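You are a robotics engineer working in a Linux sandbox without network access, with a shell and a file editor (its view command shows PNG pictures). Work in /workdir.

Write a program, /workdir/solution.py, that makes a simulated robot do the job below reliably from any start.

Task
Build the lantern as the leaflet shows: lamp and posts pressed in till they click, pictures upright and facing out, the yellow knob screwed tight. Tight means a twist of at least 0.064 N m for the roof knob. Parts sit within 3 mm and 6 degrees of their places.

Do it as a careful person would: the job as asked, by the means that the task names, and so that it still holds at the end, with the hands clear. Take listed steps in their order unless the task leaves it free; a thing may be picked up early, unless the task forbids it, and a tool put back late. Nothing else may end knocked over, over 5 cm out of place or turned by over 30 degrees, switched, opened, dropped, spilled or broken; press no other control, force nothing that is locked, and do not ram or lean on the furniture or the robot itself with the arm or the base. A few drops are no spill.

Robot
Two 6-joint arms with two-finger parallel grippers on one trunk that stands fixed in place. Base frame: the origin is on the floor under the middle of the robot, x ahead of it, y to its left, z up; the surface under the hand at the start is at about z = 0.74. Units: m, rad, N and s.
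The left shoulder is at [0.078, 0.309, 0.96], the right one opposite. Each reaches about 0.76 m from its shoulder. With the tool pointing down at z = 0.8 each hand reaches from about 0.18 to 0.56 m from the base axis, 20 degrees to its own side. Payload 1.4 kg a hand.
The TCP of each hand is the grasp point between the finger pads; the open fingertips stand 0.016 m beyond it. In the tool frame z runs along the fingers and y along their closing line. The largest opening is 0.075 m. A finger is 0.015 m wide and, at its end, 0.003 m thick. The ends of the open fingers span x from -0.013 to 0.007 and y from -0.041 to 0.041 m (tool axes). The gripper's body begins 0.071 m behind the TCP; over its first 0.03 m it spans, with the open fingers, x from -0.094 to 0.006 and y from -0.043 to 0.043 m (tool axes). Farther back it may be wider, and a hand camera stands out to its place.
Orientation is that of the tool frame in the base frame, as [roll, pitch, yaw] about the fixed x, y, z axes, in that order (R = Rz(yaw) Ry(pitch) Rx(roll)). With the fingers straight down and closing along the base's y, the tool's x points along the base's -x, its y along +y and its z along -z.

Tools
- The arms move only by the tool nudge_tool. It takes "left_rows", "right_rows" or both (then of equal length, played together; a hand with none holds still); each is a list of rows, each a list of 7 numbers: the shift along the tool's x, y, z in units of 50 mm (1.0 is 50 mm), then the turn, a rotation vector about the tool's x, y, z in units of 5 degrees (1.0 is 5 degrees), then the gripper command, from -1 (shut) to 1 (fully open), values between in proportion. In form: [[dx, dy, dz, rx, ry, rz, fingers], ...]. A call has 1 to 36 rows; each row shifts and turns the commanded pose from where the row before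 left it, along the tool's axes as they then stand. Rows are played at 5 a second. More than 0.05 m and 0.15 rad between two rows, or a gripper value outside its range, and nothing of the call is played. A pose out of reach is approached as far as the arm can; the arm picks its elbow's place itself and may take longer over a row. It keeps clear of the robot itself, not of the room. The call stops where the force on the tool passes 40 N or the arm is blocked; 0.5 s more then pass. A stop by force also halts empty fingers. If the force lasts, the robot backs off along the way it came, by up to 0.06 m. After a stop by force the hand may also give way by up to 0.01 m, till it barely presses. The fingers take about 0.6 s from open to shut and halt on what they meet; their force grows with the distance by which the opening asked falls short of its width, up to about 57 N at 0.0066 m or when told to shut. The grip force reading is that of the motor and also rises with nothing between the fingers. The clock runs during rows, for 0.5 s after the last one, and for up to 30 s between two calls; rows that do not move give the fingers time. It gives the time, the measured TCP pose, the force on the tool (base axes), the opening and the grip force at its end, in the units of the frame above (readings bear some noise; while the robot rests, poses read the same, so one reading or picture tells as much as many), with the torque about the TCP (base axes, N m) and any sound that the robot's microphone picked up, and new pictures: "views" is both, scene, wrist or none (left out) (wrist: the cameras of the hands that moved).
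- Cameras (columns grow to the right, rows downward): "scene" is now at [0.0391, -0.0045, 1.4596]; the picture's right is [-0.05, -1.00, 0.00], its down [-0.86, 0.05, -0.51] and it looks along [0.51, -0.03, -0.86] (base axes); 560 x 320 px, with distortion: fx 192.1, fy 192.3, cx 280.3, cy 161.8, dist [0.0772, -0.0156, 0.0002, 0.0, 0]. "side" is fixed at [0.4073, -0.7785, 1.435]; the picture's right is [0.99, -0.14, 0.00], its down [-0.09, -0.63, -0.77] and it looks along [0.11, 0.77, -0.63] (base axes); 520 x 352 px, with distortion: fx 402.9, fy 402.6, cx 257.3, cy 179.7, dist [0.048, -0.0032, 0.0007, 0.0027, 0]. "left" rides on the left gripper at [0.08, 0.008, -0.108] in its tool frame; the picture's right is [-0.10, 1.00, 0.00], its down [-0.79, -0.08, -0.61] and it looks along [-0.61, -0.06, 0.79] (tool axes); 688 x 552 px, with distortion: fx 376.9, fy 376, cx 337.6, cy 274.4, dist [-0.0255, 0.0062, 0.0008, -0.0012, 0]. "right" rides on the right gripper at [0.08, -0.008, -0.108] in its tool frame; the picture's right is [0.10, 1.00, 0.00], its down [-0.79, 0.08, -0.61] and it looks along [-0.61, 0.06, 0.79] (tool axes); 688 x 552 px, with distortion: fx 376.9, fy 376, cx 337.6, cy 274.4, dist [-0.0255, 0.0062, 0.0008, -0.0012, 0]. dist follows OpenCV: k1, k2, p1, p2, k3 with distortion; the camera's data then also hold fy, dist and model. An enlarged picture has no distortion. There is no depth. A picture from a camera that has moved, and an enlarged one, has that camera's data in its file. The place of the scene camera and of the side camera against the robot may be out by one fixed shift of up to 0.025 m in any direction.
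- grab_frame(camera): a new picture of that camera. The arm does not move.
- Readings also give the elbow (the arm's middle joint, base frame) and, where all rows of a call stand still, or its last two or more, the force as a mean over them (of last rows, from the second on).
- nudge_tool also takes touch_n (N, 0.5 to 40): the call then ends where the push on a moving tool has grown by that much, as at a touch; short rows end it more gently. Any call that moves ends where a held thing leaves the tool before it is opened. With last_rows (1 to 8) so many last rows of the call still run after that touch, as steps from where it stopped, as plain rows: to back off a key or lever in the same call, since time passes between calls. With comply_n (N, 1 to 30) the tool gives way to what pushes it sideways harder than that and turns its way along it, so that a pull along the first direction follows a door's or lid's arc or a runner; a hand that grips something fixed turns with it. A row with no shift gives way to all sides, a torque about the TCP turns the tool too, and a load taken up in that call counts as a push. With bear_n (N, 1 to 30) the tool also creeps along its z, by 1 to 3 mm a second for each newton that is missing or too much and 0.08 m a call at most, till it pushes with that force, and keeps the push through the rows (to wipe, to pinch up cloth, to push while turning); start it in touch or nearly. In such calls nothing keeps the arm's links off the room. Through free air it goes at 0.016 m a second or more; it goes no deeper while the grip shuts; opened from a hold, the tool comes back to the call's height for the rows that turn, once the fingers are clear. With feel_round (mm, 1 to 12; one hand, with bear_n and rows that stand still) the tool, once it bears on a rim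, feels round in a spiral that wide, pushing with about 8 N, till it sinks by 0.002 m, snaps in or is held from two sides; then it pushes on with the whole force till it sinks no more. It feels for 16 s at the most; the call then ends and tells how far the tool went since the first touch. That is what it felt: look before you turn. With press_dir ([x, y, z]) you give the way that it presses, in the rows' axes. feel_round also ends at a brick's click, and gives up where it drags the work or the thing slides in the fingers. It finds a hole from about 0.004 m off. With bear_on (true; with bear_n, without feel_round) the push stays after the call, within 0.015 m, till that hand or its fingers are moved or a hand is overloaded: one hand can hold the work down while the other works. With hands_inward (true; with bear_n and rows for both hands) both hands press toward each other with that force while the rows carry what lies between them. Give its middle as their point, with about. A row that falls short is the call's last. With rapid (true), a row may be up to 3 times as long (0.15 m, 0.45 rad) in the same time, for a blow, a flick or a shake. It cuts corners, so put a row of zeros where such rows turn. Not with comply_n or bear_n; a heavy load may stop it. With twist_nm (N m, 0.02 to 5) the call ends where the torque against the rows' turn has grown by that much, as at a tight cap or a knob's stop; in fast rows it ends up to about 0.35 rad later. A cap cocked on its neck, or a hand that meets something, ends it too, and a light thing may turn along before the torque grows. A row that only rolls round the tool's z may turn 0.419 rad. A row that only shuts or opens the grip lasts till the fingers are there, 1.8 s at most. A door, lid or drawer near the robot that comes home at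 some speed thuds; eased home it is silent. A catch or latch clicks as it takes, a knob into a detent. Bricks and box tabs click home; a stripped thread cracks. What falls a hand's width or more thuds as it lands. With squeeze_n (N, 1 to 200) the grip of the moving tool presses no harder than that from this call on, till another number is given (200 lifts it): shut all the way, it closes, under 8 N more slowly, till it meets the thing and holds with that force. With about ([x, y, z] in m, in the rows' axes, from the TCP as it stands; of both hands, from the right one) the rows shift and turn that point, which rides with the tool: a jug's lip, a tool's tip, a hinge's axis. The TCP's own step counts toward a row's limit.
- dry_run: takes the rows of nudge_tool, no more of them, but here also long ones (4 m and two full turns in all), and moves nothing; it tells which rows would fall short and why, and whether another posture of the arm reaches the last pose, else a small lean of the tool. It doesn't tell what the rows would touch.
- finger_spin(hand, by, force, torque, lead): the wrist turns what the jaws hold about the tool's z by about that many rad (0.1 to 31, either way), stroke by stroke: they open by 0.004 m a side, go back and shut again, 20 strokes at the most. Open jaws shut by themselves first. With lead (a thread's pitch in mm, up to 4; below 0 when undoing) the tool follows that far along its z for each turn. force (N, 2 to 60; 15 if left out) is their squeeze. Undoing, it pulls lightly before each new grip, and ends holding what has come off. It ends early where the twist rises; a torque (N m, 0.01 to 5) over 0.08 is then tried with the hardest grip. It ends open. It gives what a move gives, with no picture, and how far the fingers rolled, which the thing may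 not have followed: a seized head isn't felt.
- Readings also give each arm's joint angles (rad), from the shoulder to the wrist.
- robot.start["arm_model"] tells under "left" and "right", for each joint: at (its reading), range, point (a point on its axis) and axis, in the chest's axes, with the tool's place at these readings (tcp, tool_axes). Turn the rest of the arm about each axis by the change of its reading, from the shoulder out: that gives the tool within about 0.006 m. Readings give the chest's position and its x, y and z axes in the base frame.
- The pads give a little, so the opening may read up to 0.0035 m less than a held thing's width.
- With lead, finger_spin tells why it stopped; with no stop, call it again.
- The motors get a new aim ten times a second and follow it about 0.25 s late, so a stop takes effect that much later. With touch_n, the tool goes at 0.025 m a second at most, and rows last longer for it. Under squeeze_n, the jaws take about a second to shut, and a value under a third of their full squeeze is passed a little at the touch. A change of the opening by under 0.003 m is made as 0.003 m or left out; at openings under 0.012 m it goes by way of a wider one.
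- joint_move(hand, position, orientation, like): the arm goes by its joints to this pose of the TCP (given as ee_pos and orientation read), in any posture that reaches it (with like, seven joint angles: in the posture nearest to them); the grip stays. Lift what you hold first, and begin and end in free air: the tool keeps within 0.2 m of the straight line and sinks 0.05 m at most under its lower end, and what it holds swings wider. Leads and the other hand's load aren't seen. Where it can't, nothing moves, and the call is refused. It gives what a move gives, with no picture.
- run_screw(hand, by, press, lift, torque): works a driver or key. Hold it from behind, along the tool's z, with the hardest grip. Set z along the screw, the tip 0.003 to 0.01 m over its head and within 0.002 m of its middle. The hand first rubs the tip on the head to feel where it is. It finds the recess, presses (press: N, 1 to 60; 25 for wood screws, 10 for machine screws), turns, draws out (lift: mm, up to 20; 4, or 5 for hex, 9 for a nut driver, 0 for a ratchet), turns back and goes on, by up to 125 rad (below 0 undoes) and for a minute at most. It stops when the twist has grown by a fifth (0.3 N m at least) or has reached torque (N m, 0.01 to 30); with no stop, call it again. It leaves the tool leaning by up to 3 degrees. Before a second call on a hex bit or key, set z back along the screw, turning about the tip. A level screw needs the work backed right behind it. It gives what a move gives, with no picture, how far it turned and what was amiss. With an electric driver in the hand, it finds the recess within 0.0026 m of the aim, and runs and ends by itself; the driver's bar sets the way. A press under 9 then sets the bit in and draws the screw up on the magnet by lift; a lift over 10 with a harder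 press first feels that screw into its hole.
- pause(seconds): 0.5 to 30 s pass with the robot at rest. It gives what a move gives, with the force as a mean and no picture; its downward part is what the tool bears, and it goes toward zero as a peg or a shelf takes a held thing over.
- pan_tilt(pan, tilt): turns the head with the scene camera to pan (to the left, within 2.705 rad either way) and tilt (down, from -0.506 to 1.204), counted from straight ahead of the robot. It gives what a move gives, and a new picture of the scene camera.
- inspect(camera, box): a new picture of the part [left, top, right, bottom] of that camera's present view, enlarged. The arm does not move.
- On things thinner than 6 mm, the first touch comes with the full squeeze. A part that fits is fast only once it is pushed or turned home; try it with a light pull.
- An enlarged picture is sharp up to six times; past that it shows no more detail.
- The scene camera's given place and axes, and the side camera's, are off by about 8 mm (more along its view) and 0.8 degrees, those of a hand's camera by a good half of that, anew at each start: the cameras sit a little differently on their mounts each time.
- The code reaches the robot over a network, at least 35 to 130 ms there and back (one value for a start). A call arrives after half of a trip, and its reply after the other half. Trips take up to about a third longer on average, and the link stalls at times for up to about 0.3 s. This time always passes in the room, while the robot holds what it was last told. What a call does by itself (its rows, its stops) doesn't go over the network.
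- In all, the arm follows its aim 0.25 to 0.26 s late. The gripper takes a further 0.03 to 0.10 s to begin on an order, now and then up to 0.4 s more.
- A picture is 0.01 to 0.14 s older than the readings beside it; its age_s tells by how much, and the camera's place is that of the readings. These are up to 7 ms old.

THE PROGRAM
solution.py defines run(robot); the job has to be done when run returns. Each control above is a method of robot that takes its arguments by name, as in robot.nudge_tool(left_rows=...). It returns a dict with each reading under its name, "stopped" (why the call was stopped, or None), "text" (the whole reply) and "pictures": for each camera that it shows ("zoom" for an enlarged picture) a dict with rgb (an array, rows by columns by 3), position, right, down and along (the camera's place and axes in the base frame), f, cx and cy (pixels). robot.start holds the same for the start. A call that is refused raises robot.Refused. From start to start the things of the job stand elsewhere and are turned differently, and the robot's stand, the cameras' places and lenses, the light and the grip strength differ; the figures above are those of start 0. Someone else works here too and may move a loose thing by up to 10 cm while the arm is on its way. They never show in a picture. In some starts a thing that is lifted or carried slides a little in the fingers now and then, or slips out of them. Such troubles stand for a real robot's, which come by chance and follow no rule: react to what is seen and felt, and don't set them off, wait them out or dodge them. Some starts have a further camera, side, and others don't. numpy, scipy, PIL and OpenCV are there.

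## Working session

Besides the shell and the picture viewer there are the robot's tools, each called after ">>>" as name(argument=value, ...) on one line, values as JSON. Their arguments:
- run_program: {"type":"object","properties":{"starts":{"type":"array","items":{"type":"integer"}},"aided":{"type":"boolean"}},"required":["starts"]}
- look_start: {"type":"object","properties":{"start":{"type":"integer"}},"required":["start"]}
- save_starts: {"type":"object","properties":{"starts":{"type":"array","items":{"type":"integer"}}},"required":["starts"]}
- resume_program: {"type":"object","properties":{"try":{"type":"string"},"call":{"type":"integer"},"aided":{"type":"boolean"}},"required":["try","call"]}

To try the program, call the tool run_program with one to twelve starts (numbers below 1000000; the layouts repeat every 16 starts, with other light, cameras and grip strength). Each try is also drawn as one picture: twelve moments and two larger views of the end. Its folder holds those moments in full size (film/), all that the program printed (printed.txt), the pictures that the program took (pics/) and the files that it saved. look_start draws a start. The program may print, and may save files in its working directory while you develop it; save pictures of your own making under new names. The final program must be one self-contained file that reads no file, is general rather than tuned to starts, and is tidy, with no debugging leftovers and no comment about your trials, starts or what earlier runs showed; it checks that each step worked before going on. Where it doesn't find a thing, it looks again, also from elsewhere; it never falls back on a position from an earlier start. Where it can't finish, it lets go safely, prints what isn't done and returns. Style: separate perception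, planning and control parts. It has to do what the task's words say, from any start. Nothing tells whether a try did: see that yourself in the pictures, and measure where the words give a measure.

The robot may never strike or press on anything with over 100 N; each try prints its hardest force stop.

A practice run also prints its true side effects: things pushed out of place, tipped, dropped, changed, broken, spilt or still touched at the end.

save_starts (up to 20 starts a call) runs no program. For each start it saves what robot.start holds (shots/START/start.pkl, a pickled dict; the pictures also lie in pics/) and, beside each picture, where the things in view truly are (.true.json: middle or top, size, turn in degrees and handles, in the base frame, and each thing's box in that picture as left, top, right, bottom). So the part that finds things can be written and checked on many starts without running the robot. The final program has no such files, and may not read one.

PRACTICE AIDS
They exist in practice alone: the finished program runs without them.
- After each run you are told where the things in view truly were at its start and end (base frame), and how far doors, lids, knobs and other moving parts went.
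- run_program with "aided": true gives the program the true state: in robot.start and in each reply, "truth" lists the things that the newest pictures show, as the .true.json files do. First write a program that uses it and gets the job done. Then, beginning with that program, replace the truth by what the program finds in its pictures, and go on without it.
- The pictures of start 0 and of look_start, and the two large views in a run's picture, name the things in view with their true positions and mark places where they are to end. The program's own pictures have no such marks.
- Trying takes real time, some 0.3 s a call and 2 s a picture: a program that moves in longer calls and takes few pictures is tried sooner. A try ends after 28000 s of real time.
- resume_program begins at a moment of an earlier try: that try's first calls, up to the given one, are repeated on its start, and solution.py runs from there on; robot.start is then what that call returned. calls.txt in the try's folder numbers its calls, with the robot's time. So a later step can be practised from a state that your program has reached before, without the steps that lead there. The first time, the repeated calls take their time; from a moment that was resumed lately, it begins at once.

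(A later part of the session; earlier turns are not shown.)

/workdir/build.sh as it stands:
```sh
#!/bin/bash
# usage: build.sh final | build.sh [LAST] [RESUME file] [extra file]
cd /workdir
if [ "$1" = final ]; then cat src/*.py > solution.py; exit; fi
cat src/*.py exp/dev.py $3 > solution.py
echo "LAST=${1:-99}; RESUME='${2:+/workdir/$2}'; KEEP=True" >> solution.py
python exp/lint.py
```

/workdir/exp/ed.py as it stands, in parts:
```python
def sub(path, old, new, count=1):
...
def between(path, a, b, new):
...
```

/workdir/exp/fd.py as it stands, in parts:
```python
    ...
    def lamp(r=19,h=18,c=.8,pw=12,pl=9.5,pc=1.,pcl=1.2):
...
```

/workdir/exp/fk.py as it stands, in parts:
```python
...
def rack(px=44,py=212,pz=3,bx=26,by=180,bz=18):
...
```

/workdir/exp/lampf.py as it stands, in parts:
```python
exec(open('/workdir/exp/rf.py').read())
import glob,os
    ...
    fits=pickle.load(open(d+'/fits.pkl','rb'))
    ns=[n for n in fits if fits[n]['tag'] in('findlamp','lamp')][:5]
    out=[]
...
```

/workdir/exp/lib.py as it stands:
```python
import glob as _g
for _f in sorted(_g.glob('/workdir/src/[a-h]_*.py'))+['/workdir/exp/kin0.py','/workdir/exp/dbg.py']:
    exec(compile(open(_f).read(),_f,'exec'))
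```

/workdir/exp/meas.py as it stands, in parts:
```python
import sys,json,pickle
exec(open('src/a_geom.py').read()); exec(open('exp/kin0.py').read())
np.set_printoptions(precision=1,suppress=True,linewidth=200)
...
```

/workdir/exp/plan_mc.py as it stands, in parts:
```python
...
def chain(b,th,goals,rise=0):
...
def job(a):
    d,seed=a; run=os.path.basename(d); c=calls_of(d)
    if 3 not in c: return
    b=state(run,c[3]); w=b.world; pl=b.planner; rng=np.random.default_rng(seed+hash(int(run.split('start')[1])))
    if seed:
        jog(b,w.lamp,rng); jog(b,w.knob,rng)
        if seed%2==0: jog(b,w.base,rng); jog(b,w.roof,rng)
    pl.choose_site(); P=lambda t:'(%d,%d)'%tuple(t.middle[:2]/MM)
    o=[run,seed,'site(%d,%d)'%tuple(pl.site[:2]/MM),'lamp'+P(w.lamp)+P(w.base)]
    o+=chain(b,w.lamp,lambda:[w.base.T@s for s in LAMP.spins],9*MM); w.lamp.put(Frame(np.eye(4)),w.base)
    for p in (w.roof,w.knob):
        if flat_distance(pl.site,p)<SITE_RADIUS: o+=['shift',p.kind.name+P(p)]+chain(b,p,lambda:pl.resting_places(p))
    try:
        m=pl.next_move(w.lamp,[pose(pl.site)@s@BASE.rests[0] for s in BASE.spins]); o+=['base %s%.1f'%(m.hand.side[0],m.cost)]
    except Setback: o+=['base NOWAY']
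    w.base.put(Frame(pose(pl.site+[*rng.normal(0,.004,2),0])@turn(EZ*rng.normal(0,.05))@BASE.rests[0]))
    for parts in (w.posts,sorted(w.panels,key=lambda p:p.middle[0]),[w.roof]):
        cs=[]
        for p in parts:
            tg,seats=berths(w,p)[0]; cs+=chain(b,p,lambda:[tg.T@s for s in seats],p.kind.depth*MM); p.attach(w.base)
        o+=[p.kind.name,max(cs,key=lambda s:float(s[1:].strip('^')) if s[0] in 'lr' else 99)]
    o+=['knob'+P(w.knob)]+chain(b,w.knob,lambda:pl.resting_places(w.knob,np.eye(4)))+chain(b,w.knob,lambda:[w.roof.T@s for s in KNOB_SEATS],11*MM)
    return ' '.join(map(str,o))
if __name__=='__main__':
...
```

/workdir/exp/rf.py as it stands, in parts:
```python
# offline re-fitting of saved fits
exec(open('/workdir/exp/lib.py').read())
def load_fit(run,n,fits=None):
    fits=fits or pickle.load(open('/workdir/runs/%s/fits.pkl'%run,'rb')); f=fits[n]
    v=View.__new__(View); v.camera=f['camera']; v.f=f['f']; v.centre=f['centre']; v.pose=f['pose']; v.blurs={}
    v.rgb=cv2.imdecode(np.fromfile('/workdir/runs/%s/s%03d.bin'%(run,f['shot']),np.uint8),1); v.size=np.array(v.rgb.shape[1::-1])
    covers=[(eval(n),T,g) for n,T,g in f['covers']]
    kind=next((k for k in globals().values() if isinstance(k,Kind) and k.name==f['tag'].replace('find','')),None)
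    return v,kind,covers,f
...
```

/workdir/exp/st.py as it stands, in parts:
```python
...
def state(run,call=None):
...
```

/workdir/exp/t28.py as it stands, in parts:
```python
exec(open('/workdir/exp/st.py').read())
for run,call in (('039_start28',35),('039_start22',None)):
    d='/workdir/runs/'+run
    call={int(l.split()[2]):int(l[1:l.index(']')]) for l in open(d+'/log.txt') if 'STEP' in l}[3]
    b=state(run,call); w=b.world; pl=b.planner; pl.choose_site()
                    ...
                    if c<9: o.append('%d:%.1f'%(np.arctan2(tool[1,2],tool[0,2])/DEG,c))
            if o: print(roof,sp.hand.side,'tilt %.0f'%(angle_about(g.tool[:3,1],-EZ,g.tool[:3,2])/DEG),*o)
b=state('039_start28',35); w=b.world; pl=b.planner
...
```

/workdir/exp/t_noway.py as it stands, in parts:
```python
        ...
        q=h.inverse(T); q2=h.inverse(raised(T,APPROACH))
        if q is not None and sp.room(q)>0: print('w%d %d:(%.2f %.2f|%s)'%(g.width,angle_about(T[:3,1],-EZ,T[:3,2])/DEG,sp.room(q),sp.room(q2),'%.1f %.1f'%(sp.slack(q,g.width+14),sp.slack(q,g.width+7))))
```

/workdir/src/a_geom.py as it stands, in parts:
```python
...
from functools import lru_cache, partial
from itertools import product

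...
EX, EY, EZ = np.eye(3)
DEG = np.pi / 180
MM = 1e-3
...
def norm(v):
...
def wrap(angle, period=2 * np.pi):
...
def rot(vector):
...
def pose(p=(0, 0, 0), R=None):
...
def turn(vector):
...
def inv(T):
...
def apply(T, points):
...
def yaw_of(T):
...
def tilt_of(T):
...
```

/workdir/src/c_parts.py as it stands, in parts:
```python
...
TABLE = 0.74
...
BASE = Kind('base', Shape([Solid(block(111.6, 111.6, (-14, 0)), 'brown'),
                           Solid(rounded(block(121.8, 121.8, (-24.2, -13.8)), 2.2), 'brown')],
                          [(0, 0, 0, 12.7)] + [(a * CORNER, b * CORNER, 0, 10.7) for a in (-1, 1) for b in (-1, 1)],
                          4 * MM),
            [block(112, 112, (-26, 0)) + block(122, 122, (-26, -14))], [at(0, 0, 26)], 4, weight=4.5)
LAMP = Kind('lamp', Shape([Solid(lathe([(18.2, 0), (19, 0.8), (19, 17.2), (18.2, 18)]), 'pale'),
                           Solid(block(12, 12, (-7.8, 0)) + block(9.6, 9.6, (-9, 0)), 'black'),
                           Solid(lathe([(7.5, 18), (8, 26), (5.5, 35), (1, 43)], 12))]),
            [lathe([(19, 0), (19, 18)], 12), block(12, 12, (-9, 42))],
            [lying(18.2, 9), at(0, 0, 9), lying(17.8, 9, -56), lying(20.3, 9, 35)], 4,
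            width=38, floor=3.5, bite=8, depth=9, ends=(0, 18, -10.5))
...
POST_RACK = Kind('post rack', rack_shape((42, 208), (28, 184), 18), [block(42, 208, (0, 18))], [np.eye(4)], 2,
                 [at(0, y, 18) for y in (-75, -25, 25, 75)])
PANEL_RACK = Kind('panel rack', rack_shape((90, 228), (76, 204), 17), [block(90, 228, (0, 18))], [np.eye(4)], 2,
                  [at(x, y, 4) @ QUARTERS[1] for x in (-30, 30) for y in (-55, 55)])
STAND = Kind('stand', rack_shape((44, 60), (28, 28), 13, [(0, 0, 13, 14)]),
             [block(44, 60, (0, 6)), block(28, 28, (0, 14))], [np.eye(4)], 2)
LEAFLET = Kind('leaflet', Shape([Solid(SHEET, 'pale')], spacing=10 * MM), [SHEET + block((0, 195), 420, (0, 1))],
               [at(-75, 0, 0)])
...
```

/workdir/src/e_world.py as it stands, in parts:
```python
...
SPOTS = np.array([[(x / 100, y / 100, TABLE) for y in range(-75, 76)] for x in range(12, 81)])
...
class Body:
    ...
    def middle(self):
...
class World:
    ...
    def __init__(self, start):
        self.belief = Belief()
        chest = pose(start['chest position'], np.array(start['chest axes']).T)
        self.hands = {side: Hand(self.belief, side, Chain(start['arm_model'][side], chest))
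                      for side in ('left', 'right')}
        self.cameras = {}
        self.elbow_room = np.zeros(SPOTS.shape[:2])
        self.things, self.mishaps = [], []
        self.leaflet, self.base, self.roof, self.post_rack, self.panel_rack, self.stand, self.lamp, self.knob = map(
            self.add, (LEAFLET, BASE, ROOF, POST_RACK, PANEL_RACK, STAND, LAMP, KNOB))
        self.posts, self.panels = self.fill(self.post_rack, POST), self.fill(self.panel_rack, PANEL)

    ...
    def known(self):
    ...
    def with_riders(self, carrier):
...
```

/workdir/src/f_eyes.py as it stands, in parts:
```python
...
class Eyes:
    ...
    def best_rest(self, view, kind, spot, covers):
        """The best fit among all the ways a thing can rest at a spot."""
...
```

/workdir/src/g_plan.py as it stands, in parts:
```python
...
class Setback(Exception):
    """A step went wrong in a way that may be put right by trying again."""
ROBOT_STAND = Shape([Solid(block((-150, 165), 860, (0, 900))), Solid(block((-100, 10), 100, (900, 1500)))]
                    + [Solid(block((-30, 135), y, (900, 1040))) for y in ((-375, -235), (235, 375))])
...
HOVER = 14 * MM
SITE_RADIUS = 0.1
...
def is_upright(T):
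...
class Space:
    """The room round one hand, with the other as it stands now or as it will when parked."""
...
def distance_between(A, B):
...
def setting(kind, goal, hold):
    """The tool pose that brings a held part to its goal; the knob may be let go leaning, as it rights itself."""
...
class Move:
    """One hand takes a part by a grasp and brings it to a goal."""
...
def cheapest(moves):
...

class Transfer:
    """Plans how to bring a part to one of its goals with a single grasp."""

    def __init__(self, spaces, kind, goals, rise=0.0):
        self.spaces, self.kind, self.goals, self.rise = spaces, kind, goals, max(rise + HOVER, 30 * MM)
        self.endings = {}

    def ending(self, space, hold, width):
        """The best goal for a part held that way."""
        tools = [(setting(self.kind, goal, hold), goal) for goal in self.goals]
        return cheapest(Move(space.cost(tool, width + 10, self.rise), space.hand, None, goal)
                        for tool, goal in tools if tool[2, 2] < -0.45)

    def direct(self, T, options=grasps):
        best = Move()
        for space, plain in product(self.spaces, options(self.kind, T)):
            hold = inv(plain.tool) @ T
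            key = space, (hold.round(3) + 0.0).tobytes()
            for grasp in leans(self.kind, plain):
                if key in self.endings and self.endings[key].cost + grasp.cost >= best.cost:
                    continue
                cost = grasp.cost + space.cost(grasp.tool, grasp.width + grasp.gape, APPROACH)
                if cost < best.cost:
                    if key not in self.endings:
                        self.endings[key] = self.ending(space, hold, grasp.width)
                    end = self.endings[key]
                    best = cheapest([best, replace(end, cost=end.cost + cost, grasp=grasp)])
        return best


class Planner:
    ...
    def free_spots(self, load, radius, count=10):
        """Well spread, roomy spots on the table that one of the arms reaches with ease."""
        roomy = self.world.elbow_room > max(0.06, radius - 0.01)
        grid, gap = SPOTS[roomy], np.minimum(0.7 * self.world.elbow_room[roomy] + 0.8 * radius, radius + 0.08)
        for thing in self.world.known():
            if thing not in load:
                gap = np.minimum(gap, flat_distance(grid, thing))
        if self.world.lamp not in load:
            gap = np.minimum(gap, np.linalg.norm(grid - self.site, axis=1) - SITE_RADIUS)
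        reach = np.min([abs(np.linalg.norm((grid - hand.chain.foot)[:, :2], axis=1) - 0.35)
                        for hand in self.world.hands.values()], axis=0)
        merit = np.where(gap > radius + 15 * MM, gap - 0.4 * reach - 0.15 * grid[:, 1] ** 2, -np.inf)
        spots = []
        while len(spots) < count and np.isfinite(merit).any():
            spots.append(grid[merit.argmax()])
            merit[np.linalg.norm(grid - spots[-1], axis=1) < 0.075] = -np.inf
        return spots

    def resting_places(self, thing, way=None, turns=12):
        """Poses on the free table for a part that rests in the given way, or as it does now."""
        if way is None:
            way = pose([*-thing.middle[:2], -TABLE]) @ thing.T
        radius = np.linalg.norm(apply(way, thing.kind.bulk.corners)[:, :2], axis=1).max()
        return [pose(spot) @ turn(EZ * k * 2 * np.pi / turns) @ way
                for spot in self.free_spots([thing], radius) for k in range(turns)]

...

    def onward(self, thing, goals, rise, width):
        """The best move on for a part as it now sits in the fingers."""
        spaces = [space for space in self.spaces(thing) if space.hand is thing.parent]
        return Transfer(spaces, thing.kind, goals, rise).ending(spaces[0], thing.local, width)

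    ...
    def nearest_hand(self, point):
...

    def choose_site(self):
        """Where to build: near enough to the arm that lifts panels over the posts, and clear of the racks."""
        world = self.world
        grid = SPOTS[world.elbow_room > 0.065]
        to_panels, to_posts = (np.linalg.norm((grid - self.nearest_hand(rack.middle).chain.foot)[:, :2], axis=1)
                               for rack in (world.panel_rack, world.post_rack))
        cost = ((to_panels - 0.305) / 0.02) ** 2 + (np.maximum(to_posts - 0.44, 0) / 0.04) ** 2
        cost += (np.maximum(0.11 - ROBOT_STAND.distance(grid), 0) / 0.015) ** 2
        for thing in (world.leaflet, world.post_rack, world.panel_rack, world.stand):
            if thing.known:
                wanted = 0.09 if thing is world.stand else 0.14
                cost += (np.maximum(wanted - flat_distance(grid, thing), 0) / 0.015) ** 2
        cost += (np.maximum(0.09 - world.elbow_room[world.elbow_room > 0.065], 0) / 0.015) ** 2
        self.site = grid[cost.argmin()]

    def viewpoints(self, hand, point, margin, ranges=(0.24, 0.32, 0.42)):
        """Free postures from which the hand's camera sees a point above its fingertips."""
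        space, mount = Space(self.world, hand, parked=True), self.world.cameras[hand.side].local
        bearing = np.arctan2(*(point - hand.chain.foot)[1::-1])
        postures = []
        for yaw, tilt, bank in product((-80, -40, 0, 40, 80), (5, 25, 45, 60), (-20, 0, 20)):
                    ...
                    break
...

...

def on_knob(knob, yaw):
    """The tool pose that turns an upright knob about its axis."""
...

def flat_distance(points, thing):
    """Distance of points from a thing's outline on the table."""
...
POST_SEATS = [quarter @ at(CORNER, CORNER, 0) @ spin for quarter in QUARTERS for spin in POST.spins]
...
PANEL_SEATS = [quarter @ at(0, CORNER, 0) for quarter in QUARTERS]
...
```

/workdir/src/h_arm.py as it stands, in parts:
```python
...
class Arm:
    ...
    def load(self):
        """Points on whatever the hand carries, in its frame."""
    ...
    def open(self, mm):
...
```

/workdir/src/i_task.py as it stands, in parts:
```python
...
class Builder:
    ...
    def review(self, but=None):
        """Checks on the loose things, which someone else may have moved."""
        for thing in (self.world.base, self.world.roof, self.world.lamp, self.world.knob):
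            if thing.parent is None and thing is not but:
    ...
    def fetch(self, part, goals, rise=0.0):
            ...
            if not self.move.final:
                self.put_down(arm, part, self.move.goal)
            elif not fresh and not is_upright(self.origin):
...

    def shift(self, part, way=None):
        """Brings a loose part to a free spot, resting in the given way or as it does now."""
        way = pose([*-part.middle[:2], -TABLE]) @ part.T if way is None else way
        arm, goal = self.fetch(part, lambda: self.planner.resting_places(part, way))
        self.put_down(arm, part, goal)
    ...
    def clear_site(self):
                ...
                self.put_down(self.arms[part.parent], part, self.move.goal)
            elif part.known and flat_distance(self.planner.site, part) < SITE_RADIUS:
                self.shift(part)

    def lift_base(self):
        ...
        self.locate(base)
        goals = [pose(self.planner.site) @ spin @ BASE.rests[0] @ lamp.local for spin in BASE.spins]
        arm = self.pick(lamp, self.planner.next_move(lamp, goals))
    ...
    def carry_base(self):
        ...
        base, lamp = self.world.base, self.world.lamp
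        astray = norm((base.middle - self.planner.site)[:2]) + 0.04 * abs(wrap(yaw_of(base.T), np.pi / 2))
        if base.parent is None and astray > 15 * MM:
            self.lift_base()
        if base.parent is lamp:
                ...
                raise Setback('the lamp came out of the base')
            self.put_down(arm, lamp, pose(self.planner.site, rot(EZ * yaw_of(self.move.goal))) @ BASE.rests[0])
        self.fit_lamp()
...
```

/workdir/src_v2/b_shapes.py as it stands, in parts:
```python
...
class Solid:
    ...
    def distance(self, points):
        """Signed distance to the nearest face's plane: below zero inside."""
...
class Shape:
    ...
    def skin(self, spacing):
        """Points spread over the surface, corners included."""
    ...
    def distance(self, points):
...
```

```bash
cd /workdir && cp -r src src_v3 && cat > /tmp/e.py <<'EOF'
exec(open('/workdir/exp/ed.py').read())
between('src/g_plan.py','class Transfer:','    def direct(self','''class Transfer:
    """Plans how to bring a part to one of its goals with a single grasp; each goal may have a cost of its own."""

    def __init__(self, spaces, kind, goals, rise=0.0, costs=repeat(0.0)):
        self.spaces, self.kind, self.rise = spaces, kind, max(rise + HOVER, 30 * MM)
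        self.goals = sorted(zip(costs, goals), key=lambda item: item[0])
        self.endings = {}

    def ending(self, space, hold, width):
        """The best goal for a part held that way."""
        best = Move()
        for cost, goal in self.goals:
            if cost < best.cost and (tool := setting(self.kind, goal, hold))[2, 2] < -0.45:
                best = cheapest([best, Move(cost + space.cost(tool, width + 10, self.rise), space.hand, None, goal)])
        return best

''')
sub('src/a_geom.py','from itertools import product','from itertools import product, repeat')
sub('src/g_plan.py','np.linalg.norm(grid - self.site, axis=1)','np.linalg.norm(grid[:, :2] - self.site[:2, 3], axis=1)')
between('src/g_plan.py','    def resting_places(self','    def onward(self','''    def resting_places(self, thing, way, turns=12):
        """Poses on the free table for a part that rests in the given way."""
        radius = np.linalg.norm(apply(way, thing.kind.bulk.corners)[:, :2], axis=1).max()
        return [pose(spot) @ turn(EZ * k * 2 * np.pi / turns) @ way
                for spot in self.free_spots([thing], radius) for k in range(turns)]

    def spaces(self, *things):
        without = [rider for thing in things for rider in self.world.with_riders(thing)]
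        return [Space(self.world, hand, without, True) for hand in self.world.hands.values()]

    def stages(self, thing):
        """Where a loose part may be set down to be taken anew; the lamp may also be rolled, to turn its peg."""
        rolls = (0, -36, 36) if thing.kind is LAMP else (0,)
        return [T @ turn(EZ * roll * DEG) for T in self.resting_places(thing, way_of(thing)) for roll in rolls]

    def next_move(self, thing, goals, rise=0.0):
        """The first move of the best way to one of the goals, with up to two rests on the table."""
        spaces, kind = self.spaces(thing), thing.kind
        onward = Transfer(spaces, kind, goals, rise)
        best = onward.direct(thing.T)
        for bearable in (3, 5):
            if best.cost > bearable and thing.parent is None:
                stages = self.stages(thing)
                onward = Transfer(spaces, kind, stages, costs=[onward.direct(T).cost + 0.5 for T in stages])
                best = cheapest([best, replace(onward.direct(thing.T), final=False)])
        if not np.isfinite(best.cost) and not is_upright(thing.T):
            best = replace(onward.direct(thing.T, cramped_grasps), final=False)
        if not np.isfinite(best.cost):
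            raise Setback('no way to bring the %s to its place' % kind.name)
        return best

''')
between('src/g_plan.py','    def choose_site(self','    def viewpoints(self','''    def likely_sites(self, count=24):
        """Poses of the base, each with a rough cost: between the arms, and clear of the edge and the fixed things."""
        world = self.world
        roomy = (world.elbow_room > 0.065) & (np.indices(world.elbow_room.shape).sum(0) % 2 == 0)
        grid, foot = SPOTS[roomy], self.nearest_hand(world.panel_rack.middle).chain.foot
        cost = ((np.linalg.norm((grid - foot)[:, :2], axis=1) - 0.3) / 0.04) ** 2 + (grid[:, 1] / 0.15) ** 2
        cost += shortfall(world.elbow_room[roomy], 0.09) + shortfall(ROBOT_STAND.distance(grid), 0.11)
        sites = []
        for way in (turn(EZ * yaw * DEG) @ BASE.rests[0] for yaw in (0, 22.5, 45, 67.5)):
            outline = grid[:, None] + apply(way, BASE.bulk.skin(0.03))
            gap = np.min([flat_distance(outline, thing) - 0.1 * thing.kind.shape.radius for thing in world.known()
                          if thing.kind in (LEAFLET, POST_RACK, PANEL_RACK, STAND)], axis=(0, 2))
            sites += zip(cost + shortfall(gap, 0.02) + 100 * (gap < 0.008), [pose(spot) @ way for spot in grid])
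        return sorted(sites, key=lambda site: site[0])[:count]

    def choose_site(self):
        """Settles where to build, so that each seat is in easy reach from its rack."""
        world = self.world
        parts = world.posts + world.panels
        spaces = [self.spaces(part, *world.loose) for part in parts]
        seats = [POST_SEATS[k:k + 4] for k in range(0, 16, 4)] + [[seat] for seat in PANEL_SEATS]

        def effort(site):
            return sum(min(Transfer(space, part.kind, site @ np.array(seat), part.kind.depth * MM).direct(part.T).cost, 9)
                       for part, space, seat in zip(parts, spaces, seats))

        self.site = min(self.likely_sites(), key=lambda site: site[0] + effort(site[1]))[1]

''')
sub('src/g_plan.py','''def on_knob(knob''','''def shortfall(distance, wanted):
    return (np.maximum(wanted - distance, 0) / 0.015) ** 2


def way_of(thing):
    """The way in which a thing rests now."""
    return pose([*-thing.middle[:2], -TABLE]) @ thing.T


def on_knob(knob''')
sub('src/e_world.py','''        self.posts, self.panels = self.fill''','''        self.loose = self.base, self.roof, self.lamp, self.knob
        self.posts, self.panels = self.fill''')
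sub('src/i_task.py','for thing in (self.world.base, self.world.roof, self.world.lamp, self.world.knob):','for thing in self.world.loose:')
between('src/i_task.py','    def shift(self','        arm, goal = self.fetch','''    def shift(self, part, way):
        """Brings a loose part to a free spot, where it rests in the given way."""
''')
sub('src/i_task.py','''flat_distance(self.planner.site, part) < SITE_RADIUS:
                self.shift(part)''','''flat_distance(self.planner.site[:3, 3], part) < SITE_RADIUS:
                self.shift(part, way_of(part))''')
sub('src/i_task.py','[pose(self.planner.site) @ spin @ BASE.rests[0] @ lamp.local for','[self.planner.site @ spin @ lamp.local for')
sub('src/i_task.py','''        astray = norm((base.middle - self.planner.site)[:2]) + 0.04 * abs(wrap(yaw_of(base.T), np.pi / 2))
        if base.parent is None and astray > 15 * MM:
''','''        astray = min(distance_between(base.T, self.planner.site @ spin) for spin in BASE.spins)
        if base.parent is None and astray > 20 * MM:
''')
sub('src/i_task.py','pose(self.planner.site, rot(EZ * yaw_of(self.move.goal))) @ BASE.rests[0])','self.move.goal)')
sub('exp/plan_mc.py',"'site(%d,%d)'%tuple(pl.site[:2]/MM)","'site(%d,%d,%d)'%(*(pl.site[:2,3]/MM).round(),yaw_of(pl.site)/DEG)")
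sub('exp/plan_mc.py',"flat_distance(pl.site,p)","flat_distance(pl.site[:3,3],p)")
sub('exp/plan_mc.py',"pl.resting_places(p))","pl.resting_places(p,way_of(p)))")
sub('exp/plan_mc.py',"[pose(pl.site)@s@BASE.rests[0] for","[pl.site@s for")
sub('exp/plan_mc.py',"pose(pl.site+[*rng.normal(0,.004,2),0])@turn(EZ*rng.normal(0,.05))@BASE.rests[0]","pose([*rng.normal(0,.004,2),0])@pl.site@turn(EZ*rng.normal(0,.05))")
sub('exp/plan_mc.py',"pl=b.planner;","pl=b.planner; w.loose=w.base,w.roof,w.lamp,w.knob; t0=time.time();")
sub('exp/plan_mc.py',"return ' '.join(map(str,o))","return ' '.join(map(str,o))+' %.0fs'%(time.time()-t0)")
EOF
python /tmp/e.py; export OMP_NUM_THREADS=1 OPENBLAS_NUM_THREADS=1; time python exp/plan_mc.py '039_*,037_start17,037_start19,037_start5,037_start7,038_start11,038_start12' '[0]'
```

```text
037_start17 0 site(290,-80,0) lamp(410,341)(384,-2) l2.0 l1.2 shift roof(314,-197) r0.3 base r0.8 post l0.5 panel r0.9 roof r0.3 knob(539,165) l2.1 l0.8 r1.3 15s
037_start19 0 site(280,-70,0) lamp(493,-96)(363,247) r2.4 l1.4 shift roof(315,-218) r0.3 base l0.8 post l0.4 panel r0.6 roof r0.3 knob(569,200) l0.8 l1.9 10s
037_start5 0 site(280,-70,0) lamp(325,327)(451,-20) l1.3 base r1.0 post l0.4 panel r0.8 roof r0.4 knob(559,217) l2.3 l0.9 l2.0 11s
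037_start7 0 site(280,-70,0) lamp(482,384)(415,-2) l2.2 l1.3 shift roof(331,-240) r0.3 base r0.9 post l0.4 panel r0.8 roof r0.3 knob(528,81) l1.0 l1.7 10s
038_start11 0 site(270,-80,0) lamp(266,-211)(470,-213) r2.3 r1.3 shift knob(269,-66) r0.6 base r0.8 post l0.6 panel r1.5 roof r0.3 knob(310,-270) r0.8 r1.2 11s
038_start12 0 site(320,-150,67) lamp(483,197)(464,-224) l3.4 l1.5 shift roof(299,-247) r0.4 base r0.7 post r1.1 panel r1.5 roof r0.3 knob(325,67) l2.7 l3.0^ r1.3 13s
039_start16 0 site(320,-110,0) lamp(372,147)(387,-92) l1.3 base r1.1 post l0.7 panel r1.1 roof r0.3 knob(607,270) l0.8 r2.8 5s
039_start18 0 site(310,-100,0) lamp(500,31)(357,-31) l3.2 l1.4 base r0.8 post l0.6 panel r0.9 roof r0.4 knob(600,255) l2.2 l0.8 l3.0^ r1.3 17s
039_start20 0 site(300,-90,0) lamp(380,309)(467,-51) l2.3 r1.3 shift knob(284,-72) r0.5 base r1.1 post l0.5 panel r0.6 roof r0.4 knob(349,-490) r0.8 r1.2 11s
039_start22 0 site(320,-110,0) lamp(358,312)(493,-47) l3.0 l1.3 shift roof(364,-308) r0.3 shift knob(334,-110) r0.5 base r1.2 post l0.8 panel r1.3 roof r0.3 knob(390,-300) r1.8 r0.8 r2.9 16s
039_start24 0 site(280,-70,0) lamp(474,33)(322,-20) r2.7 r1.4 shift roof(294,-241) r0.4 base r1.1 post l0.4 panel r0.7 roof r0.3 knob(472,-61) r2.8 r0.7 r1.2 16s
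039_start25 0 site(280,-70,0) lamp(578,383)(308,44) l3.2 l1.4 shift roof(317,-207) r0.3 base r0.8 post l0.4 panel r0.7 roof r0.3 knob(573,311) l2.2 l0.8 r1.4 15s
039_start26 0 site(310,-100,0) lamp(555,10)(371,-108) r1.5 base r1.1 post l0.7 panel r0.8 roof r0.3 knob(399,225) l1.9 l0.8 l2.9^ r1.3 14s
039_start27 0 site(320,-150,67) lamp(261,-208)(465,-210) r2.4 r1.3 shift knob(263,-63) r0.6 base r0.8 post l0.7 panel r1.4 roof r0.3 knob(220,-610) r0.7 r1.3 12s
039_start28 0 site(320,-150,67) lamp(502,199)(461,-228) l3.3 l1.5 shift roof(296,-249) r0.4 base r0.7 post r1.1 panel r1.5 roof r0.3 knob(326,65) l2.8 l3.0^ r1.3 13s
039_start29 0 site(300,-90,0) lamp(246,-190)(375,-77) r2.4 r1.3 base r1.1 post l0.5 panel r0.6 roof r0.4 knob(297,110) l1.8 l0.7 l3.0^ r1.3 18s
039_start30 0 site(280,-70,0) lamp(521,275)(311,12) l4.9 l1.9 shift roof(307,-230) r0.3 base r0.7 post l0.4 panel r1.0 roof r0.3 knob(242,136) r2.2 r1.2 29s
039_start31 0 site(280,-70,0) lamp(350,337)(481,-10) l2.1 l1.3 shift roof(293,-233) r0.3 base r1.0 post l0.4 panel r0.7 roof r0.3 knob(575,225) l2.2 l0.8 r1.3 15s
real	2m7.362s
user	4m10.345s
sys	0m0.465s
```

```bash
cd /workdir && export OMP_NUM_THREADS=1 OPENBLAS_NUM_THREADS=1; time python exp/plan_mc.py '039_*,037_start17,037_start19,037_start5,037_start7' '[1,2,4]' > /tmp/mc.txt; wc -l /tmp/mc.txt; grep "NOWAY\|LOOP" /tmp/mc.txt
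```

```text
48 /tmp/mc.txt
real	5m9.041s
user	10m0.899s
sys	0m1.097s
```

```bash
cd /workdir && cat > exp/lampr.py <<'EOF'
exec(open('/workdir/exp/st.py').read())
exec(open('/workdir/exp/rf.py').read().replace("exec(open('/workdir/exp/lib.py').read())",''))
import os
def _save(*a): return ''
def say(*a): pass
for d in sorted(glob.glob('/workdir/runs/03[89]_*')):
    run=os.path.basename(d); fits=pickle.load(open(d+'/fits.pkl','rb'))
    c={int(l.split()[2]):int(l[1:l.index(']')]) for l in open(d+'/log.txt') if 'STEP' in l}
    b=state(run,c[1])
    ns=[n for n in fits if fits[n]['tag']=='findlamp'][:1]+([116,133] if run=='039_start28' else [])
    for n in ns:
        v,k,cv,f=load_fit(run,n,fits); b.world.cameras['scene'].local=f['cam']; t=time.time()
        fit=b.eyes.best_rest(v,k,f['spot'],cv)
        print(run,n,'%.2f %.2f'%(fit.share,fit.merit),'tilt %.0f'%(tilt_of(f['cam']@fit.pose)/DEG),'axis change %.0f'%(tilt_of(inv(f['result'])@fit.pose)/DEG),'%.1fs'%(time.time()-t))
EOF
python exp/lampr.py
```

```text
038_start10 7 1.00 1.00 tilt 90 axis change 0 0.3s
038_start11 7 0.97 0.97 tilt 90 axis change 0 0.3s
038_start12 7 1.00 1.00 tilt 90 axis change 0 0.3s
038_start13 7 1.00 1.00 tilt 90 axis change 0 0.3s
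038_start14 7 1.00 0.78 tilt 90 axis change 0 0.5s
038_start15 7 1.00 1.00 tilt 90 axis change 0 0.3s
038_start6 7 0.89 0.89 tilt 90 axis change 0 0.3s
038_start8 7 1.00 1.00 tilt 90 axis change 0 0.4s
038_start9 7 0.98 0.98 tilt 90 axis change 0 0.4s
039_start16 7 0.97 0.97 tilt 90 axis change 0 0.4s
039_start18 7 1.00 1.00 tilt 90 axis change 0 0.4s
039_start20 7 0.99 0.99 tilt 90 axis change 0 0.3s
039_start22 7 0.95 0.95 tilt 90 axis change 0 0.3s
039_start24 8 1.00 1.00 tilt 90 axis change 0 0.4s
039_start25 7 1.00 1.00 tilt 90 axis change 0 0.3s
039_start26 7 1.00 1.00 tilt 90 axis change 0 0.3s
039_start27 9 0.97 0.97 tilt 90 axis change 0 0.3s
039_start28 7 1.00 1.00 tilt 90 axis change 0 0.3s
039_start28 116 1.00 1.00 tilt 0 axis change 90 0.3s
039_start28 133 1.00 1.00 tilt 0 axis change 89 0.3s
039_start29 7 1.00 1.00 tilt 90 axis change 0 0.3s
039_start30 7 1.00 0.78 tilt 90 axis change 2 0.4s
039_start31 7 1.00 1.00 tilt 90 axis change 0 0.3s
```

```bash
cd /workdir && ./build.sh && python exp/lint.py x; du -sh runs; df -h . | tail -1
```

```text
unused ['__getattr__', 'persistent_load', '__reduce__', '__post_init__', '__matmul__', 'persistent_id'] long [1514, 2381, 2387, 2391, 2392, 2401, 2404, 2414, 2423, 2429, 2430, 2440, 2445, 2463, 2466, 2485, 2493, 2494]
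4.3G	runs
/dev/vda        252G  5.8G   76G   8% /
```

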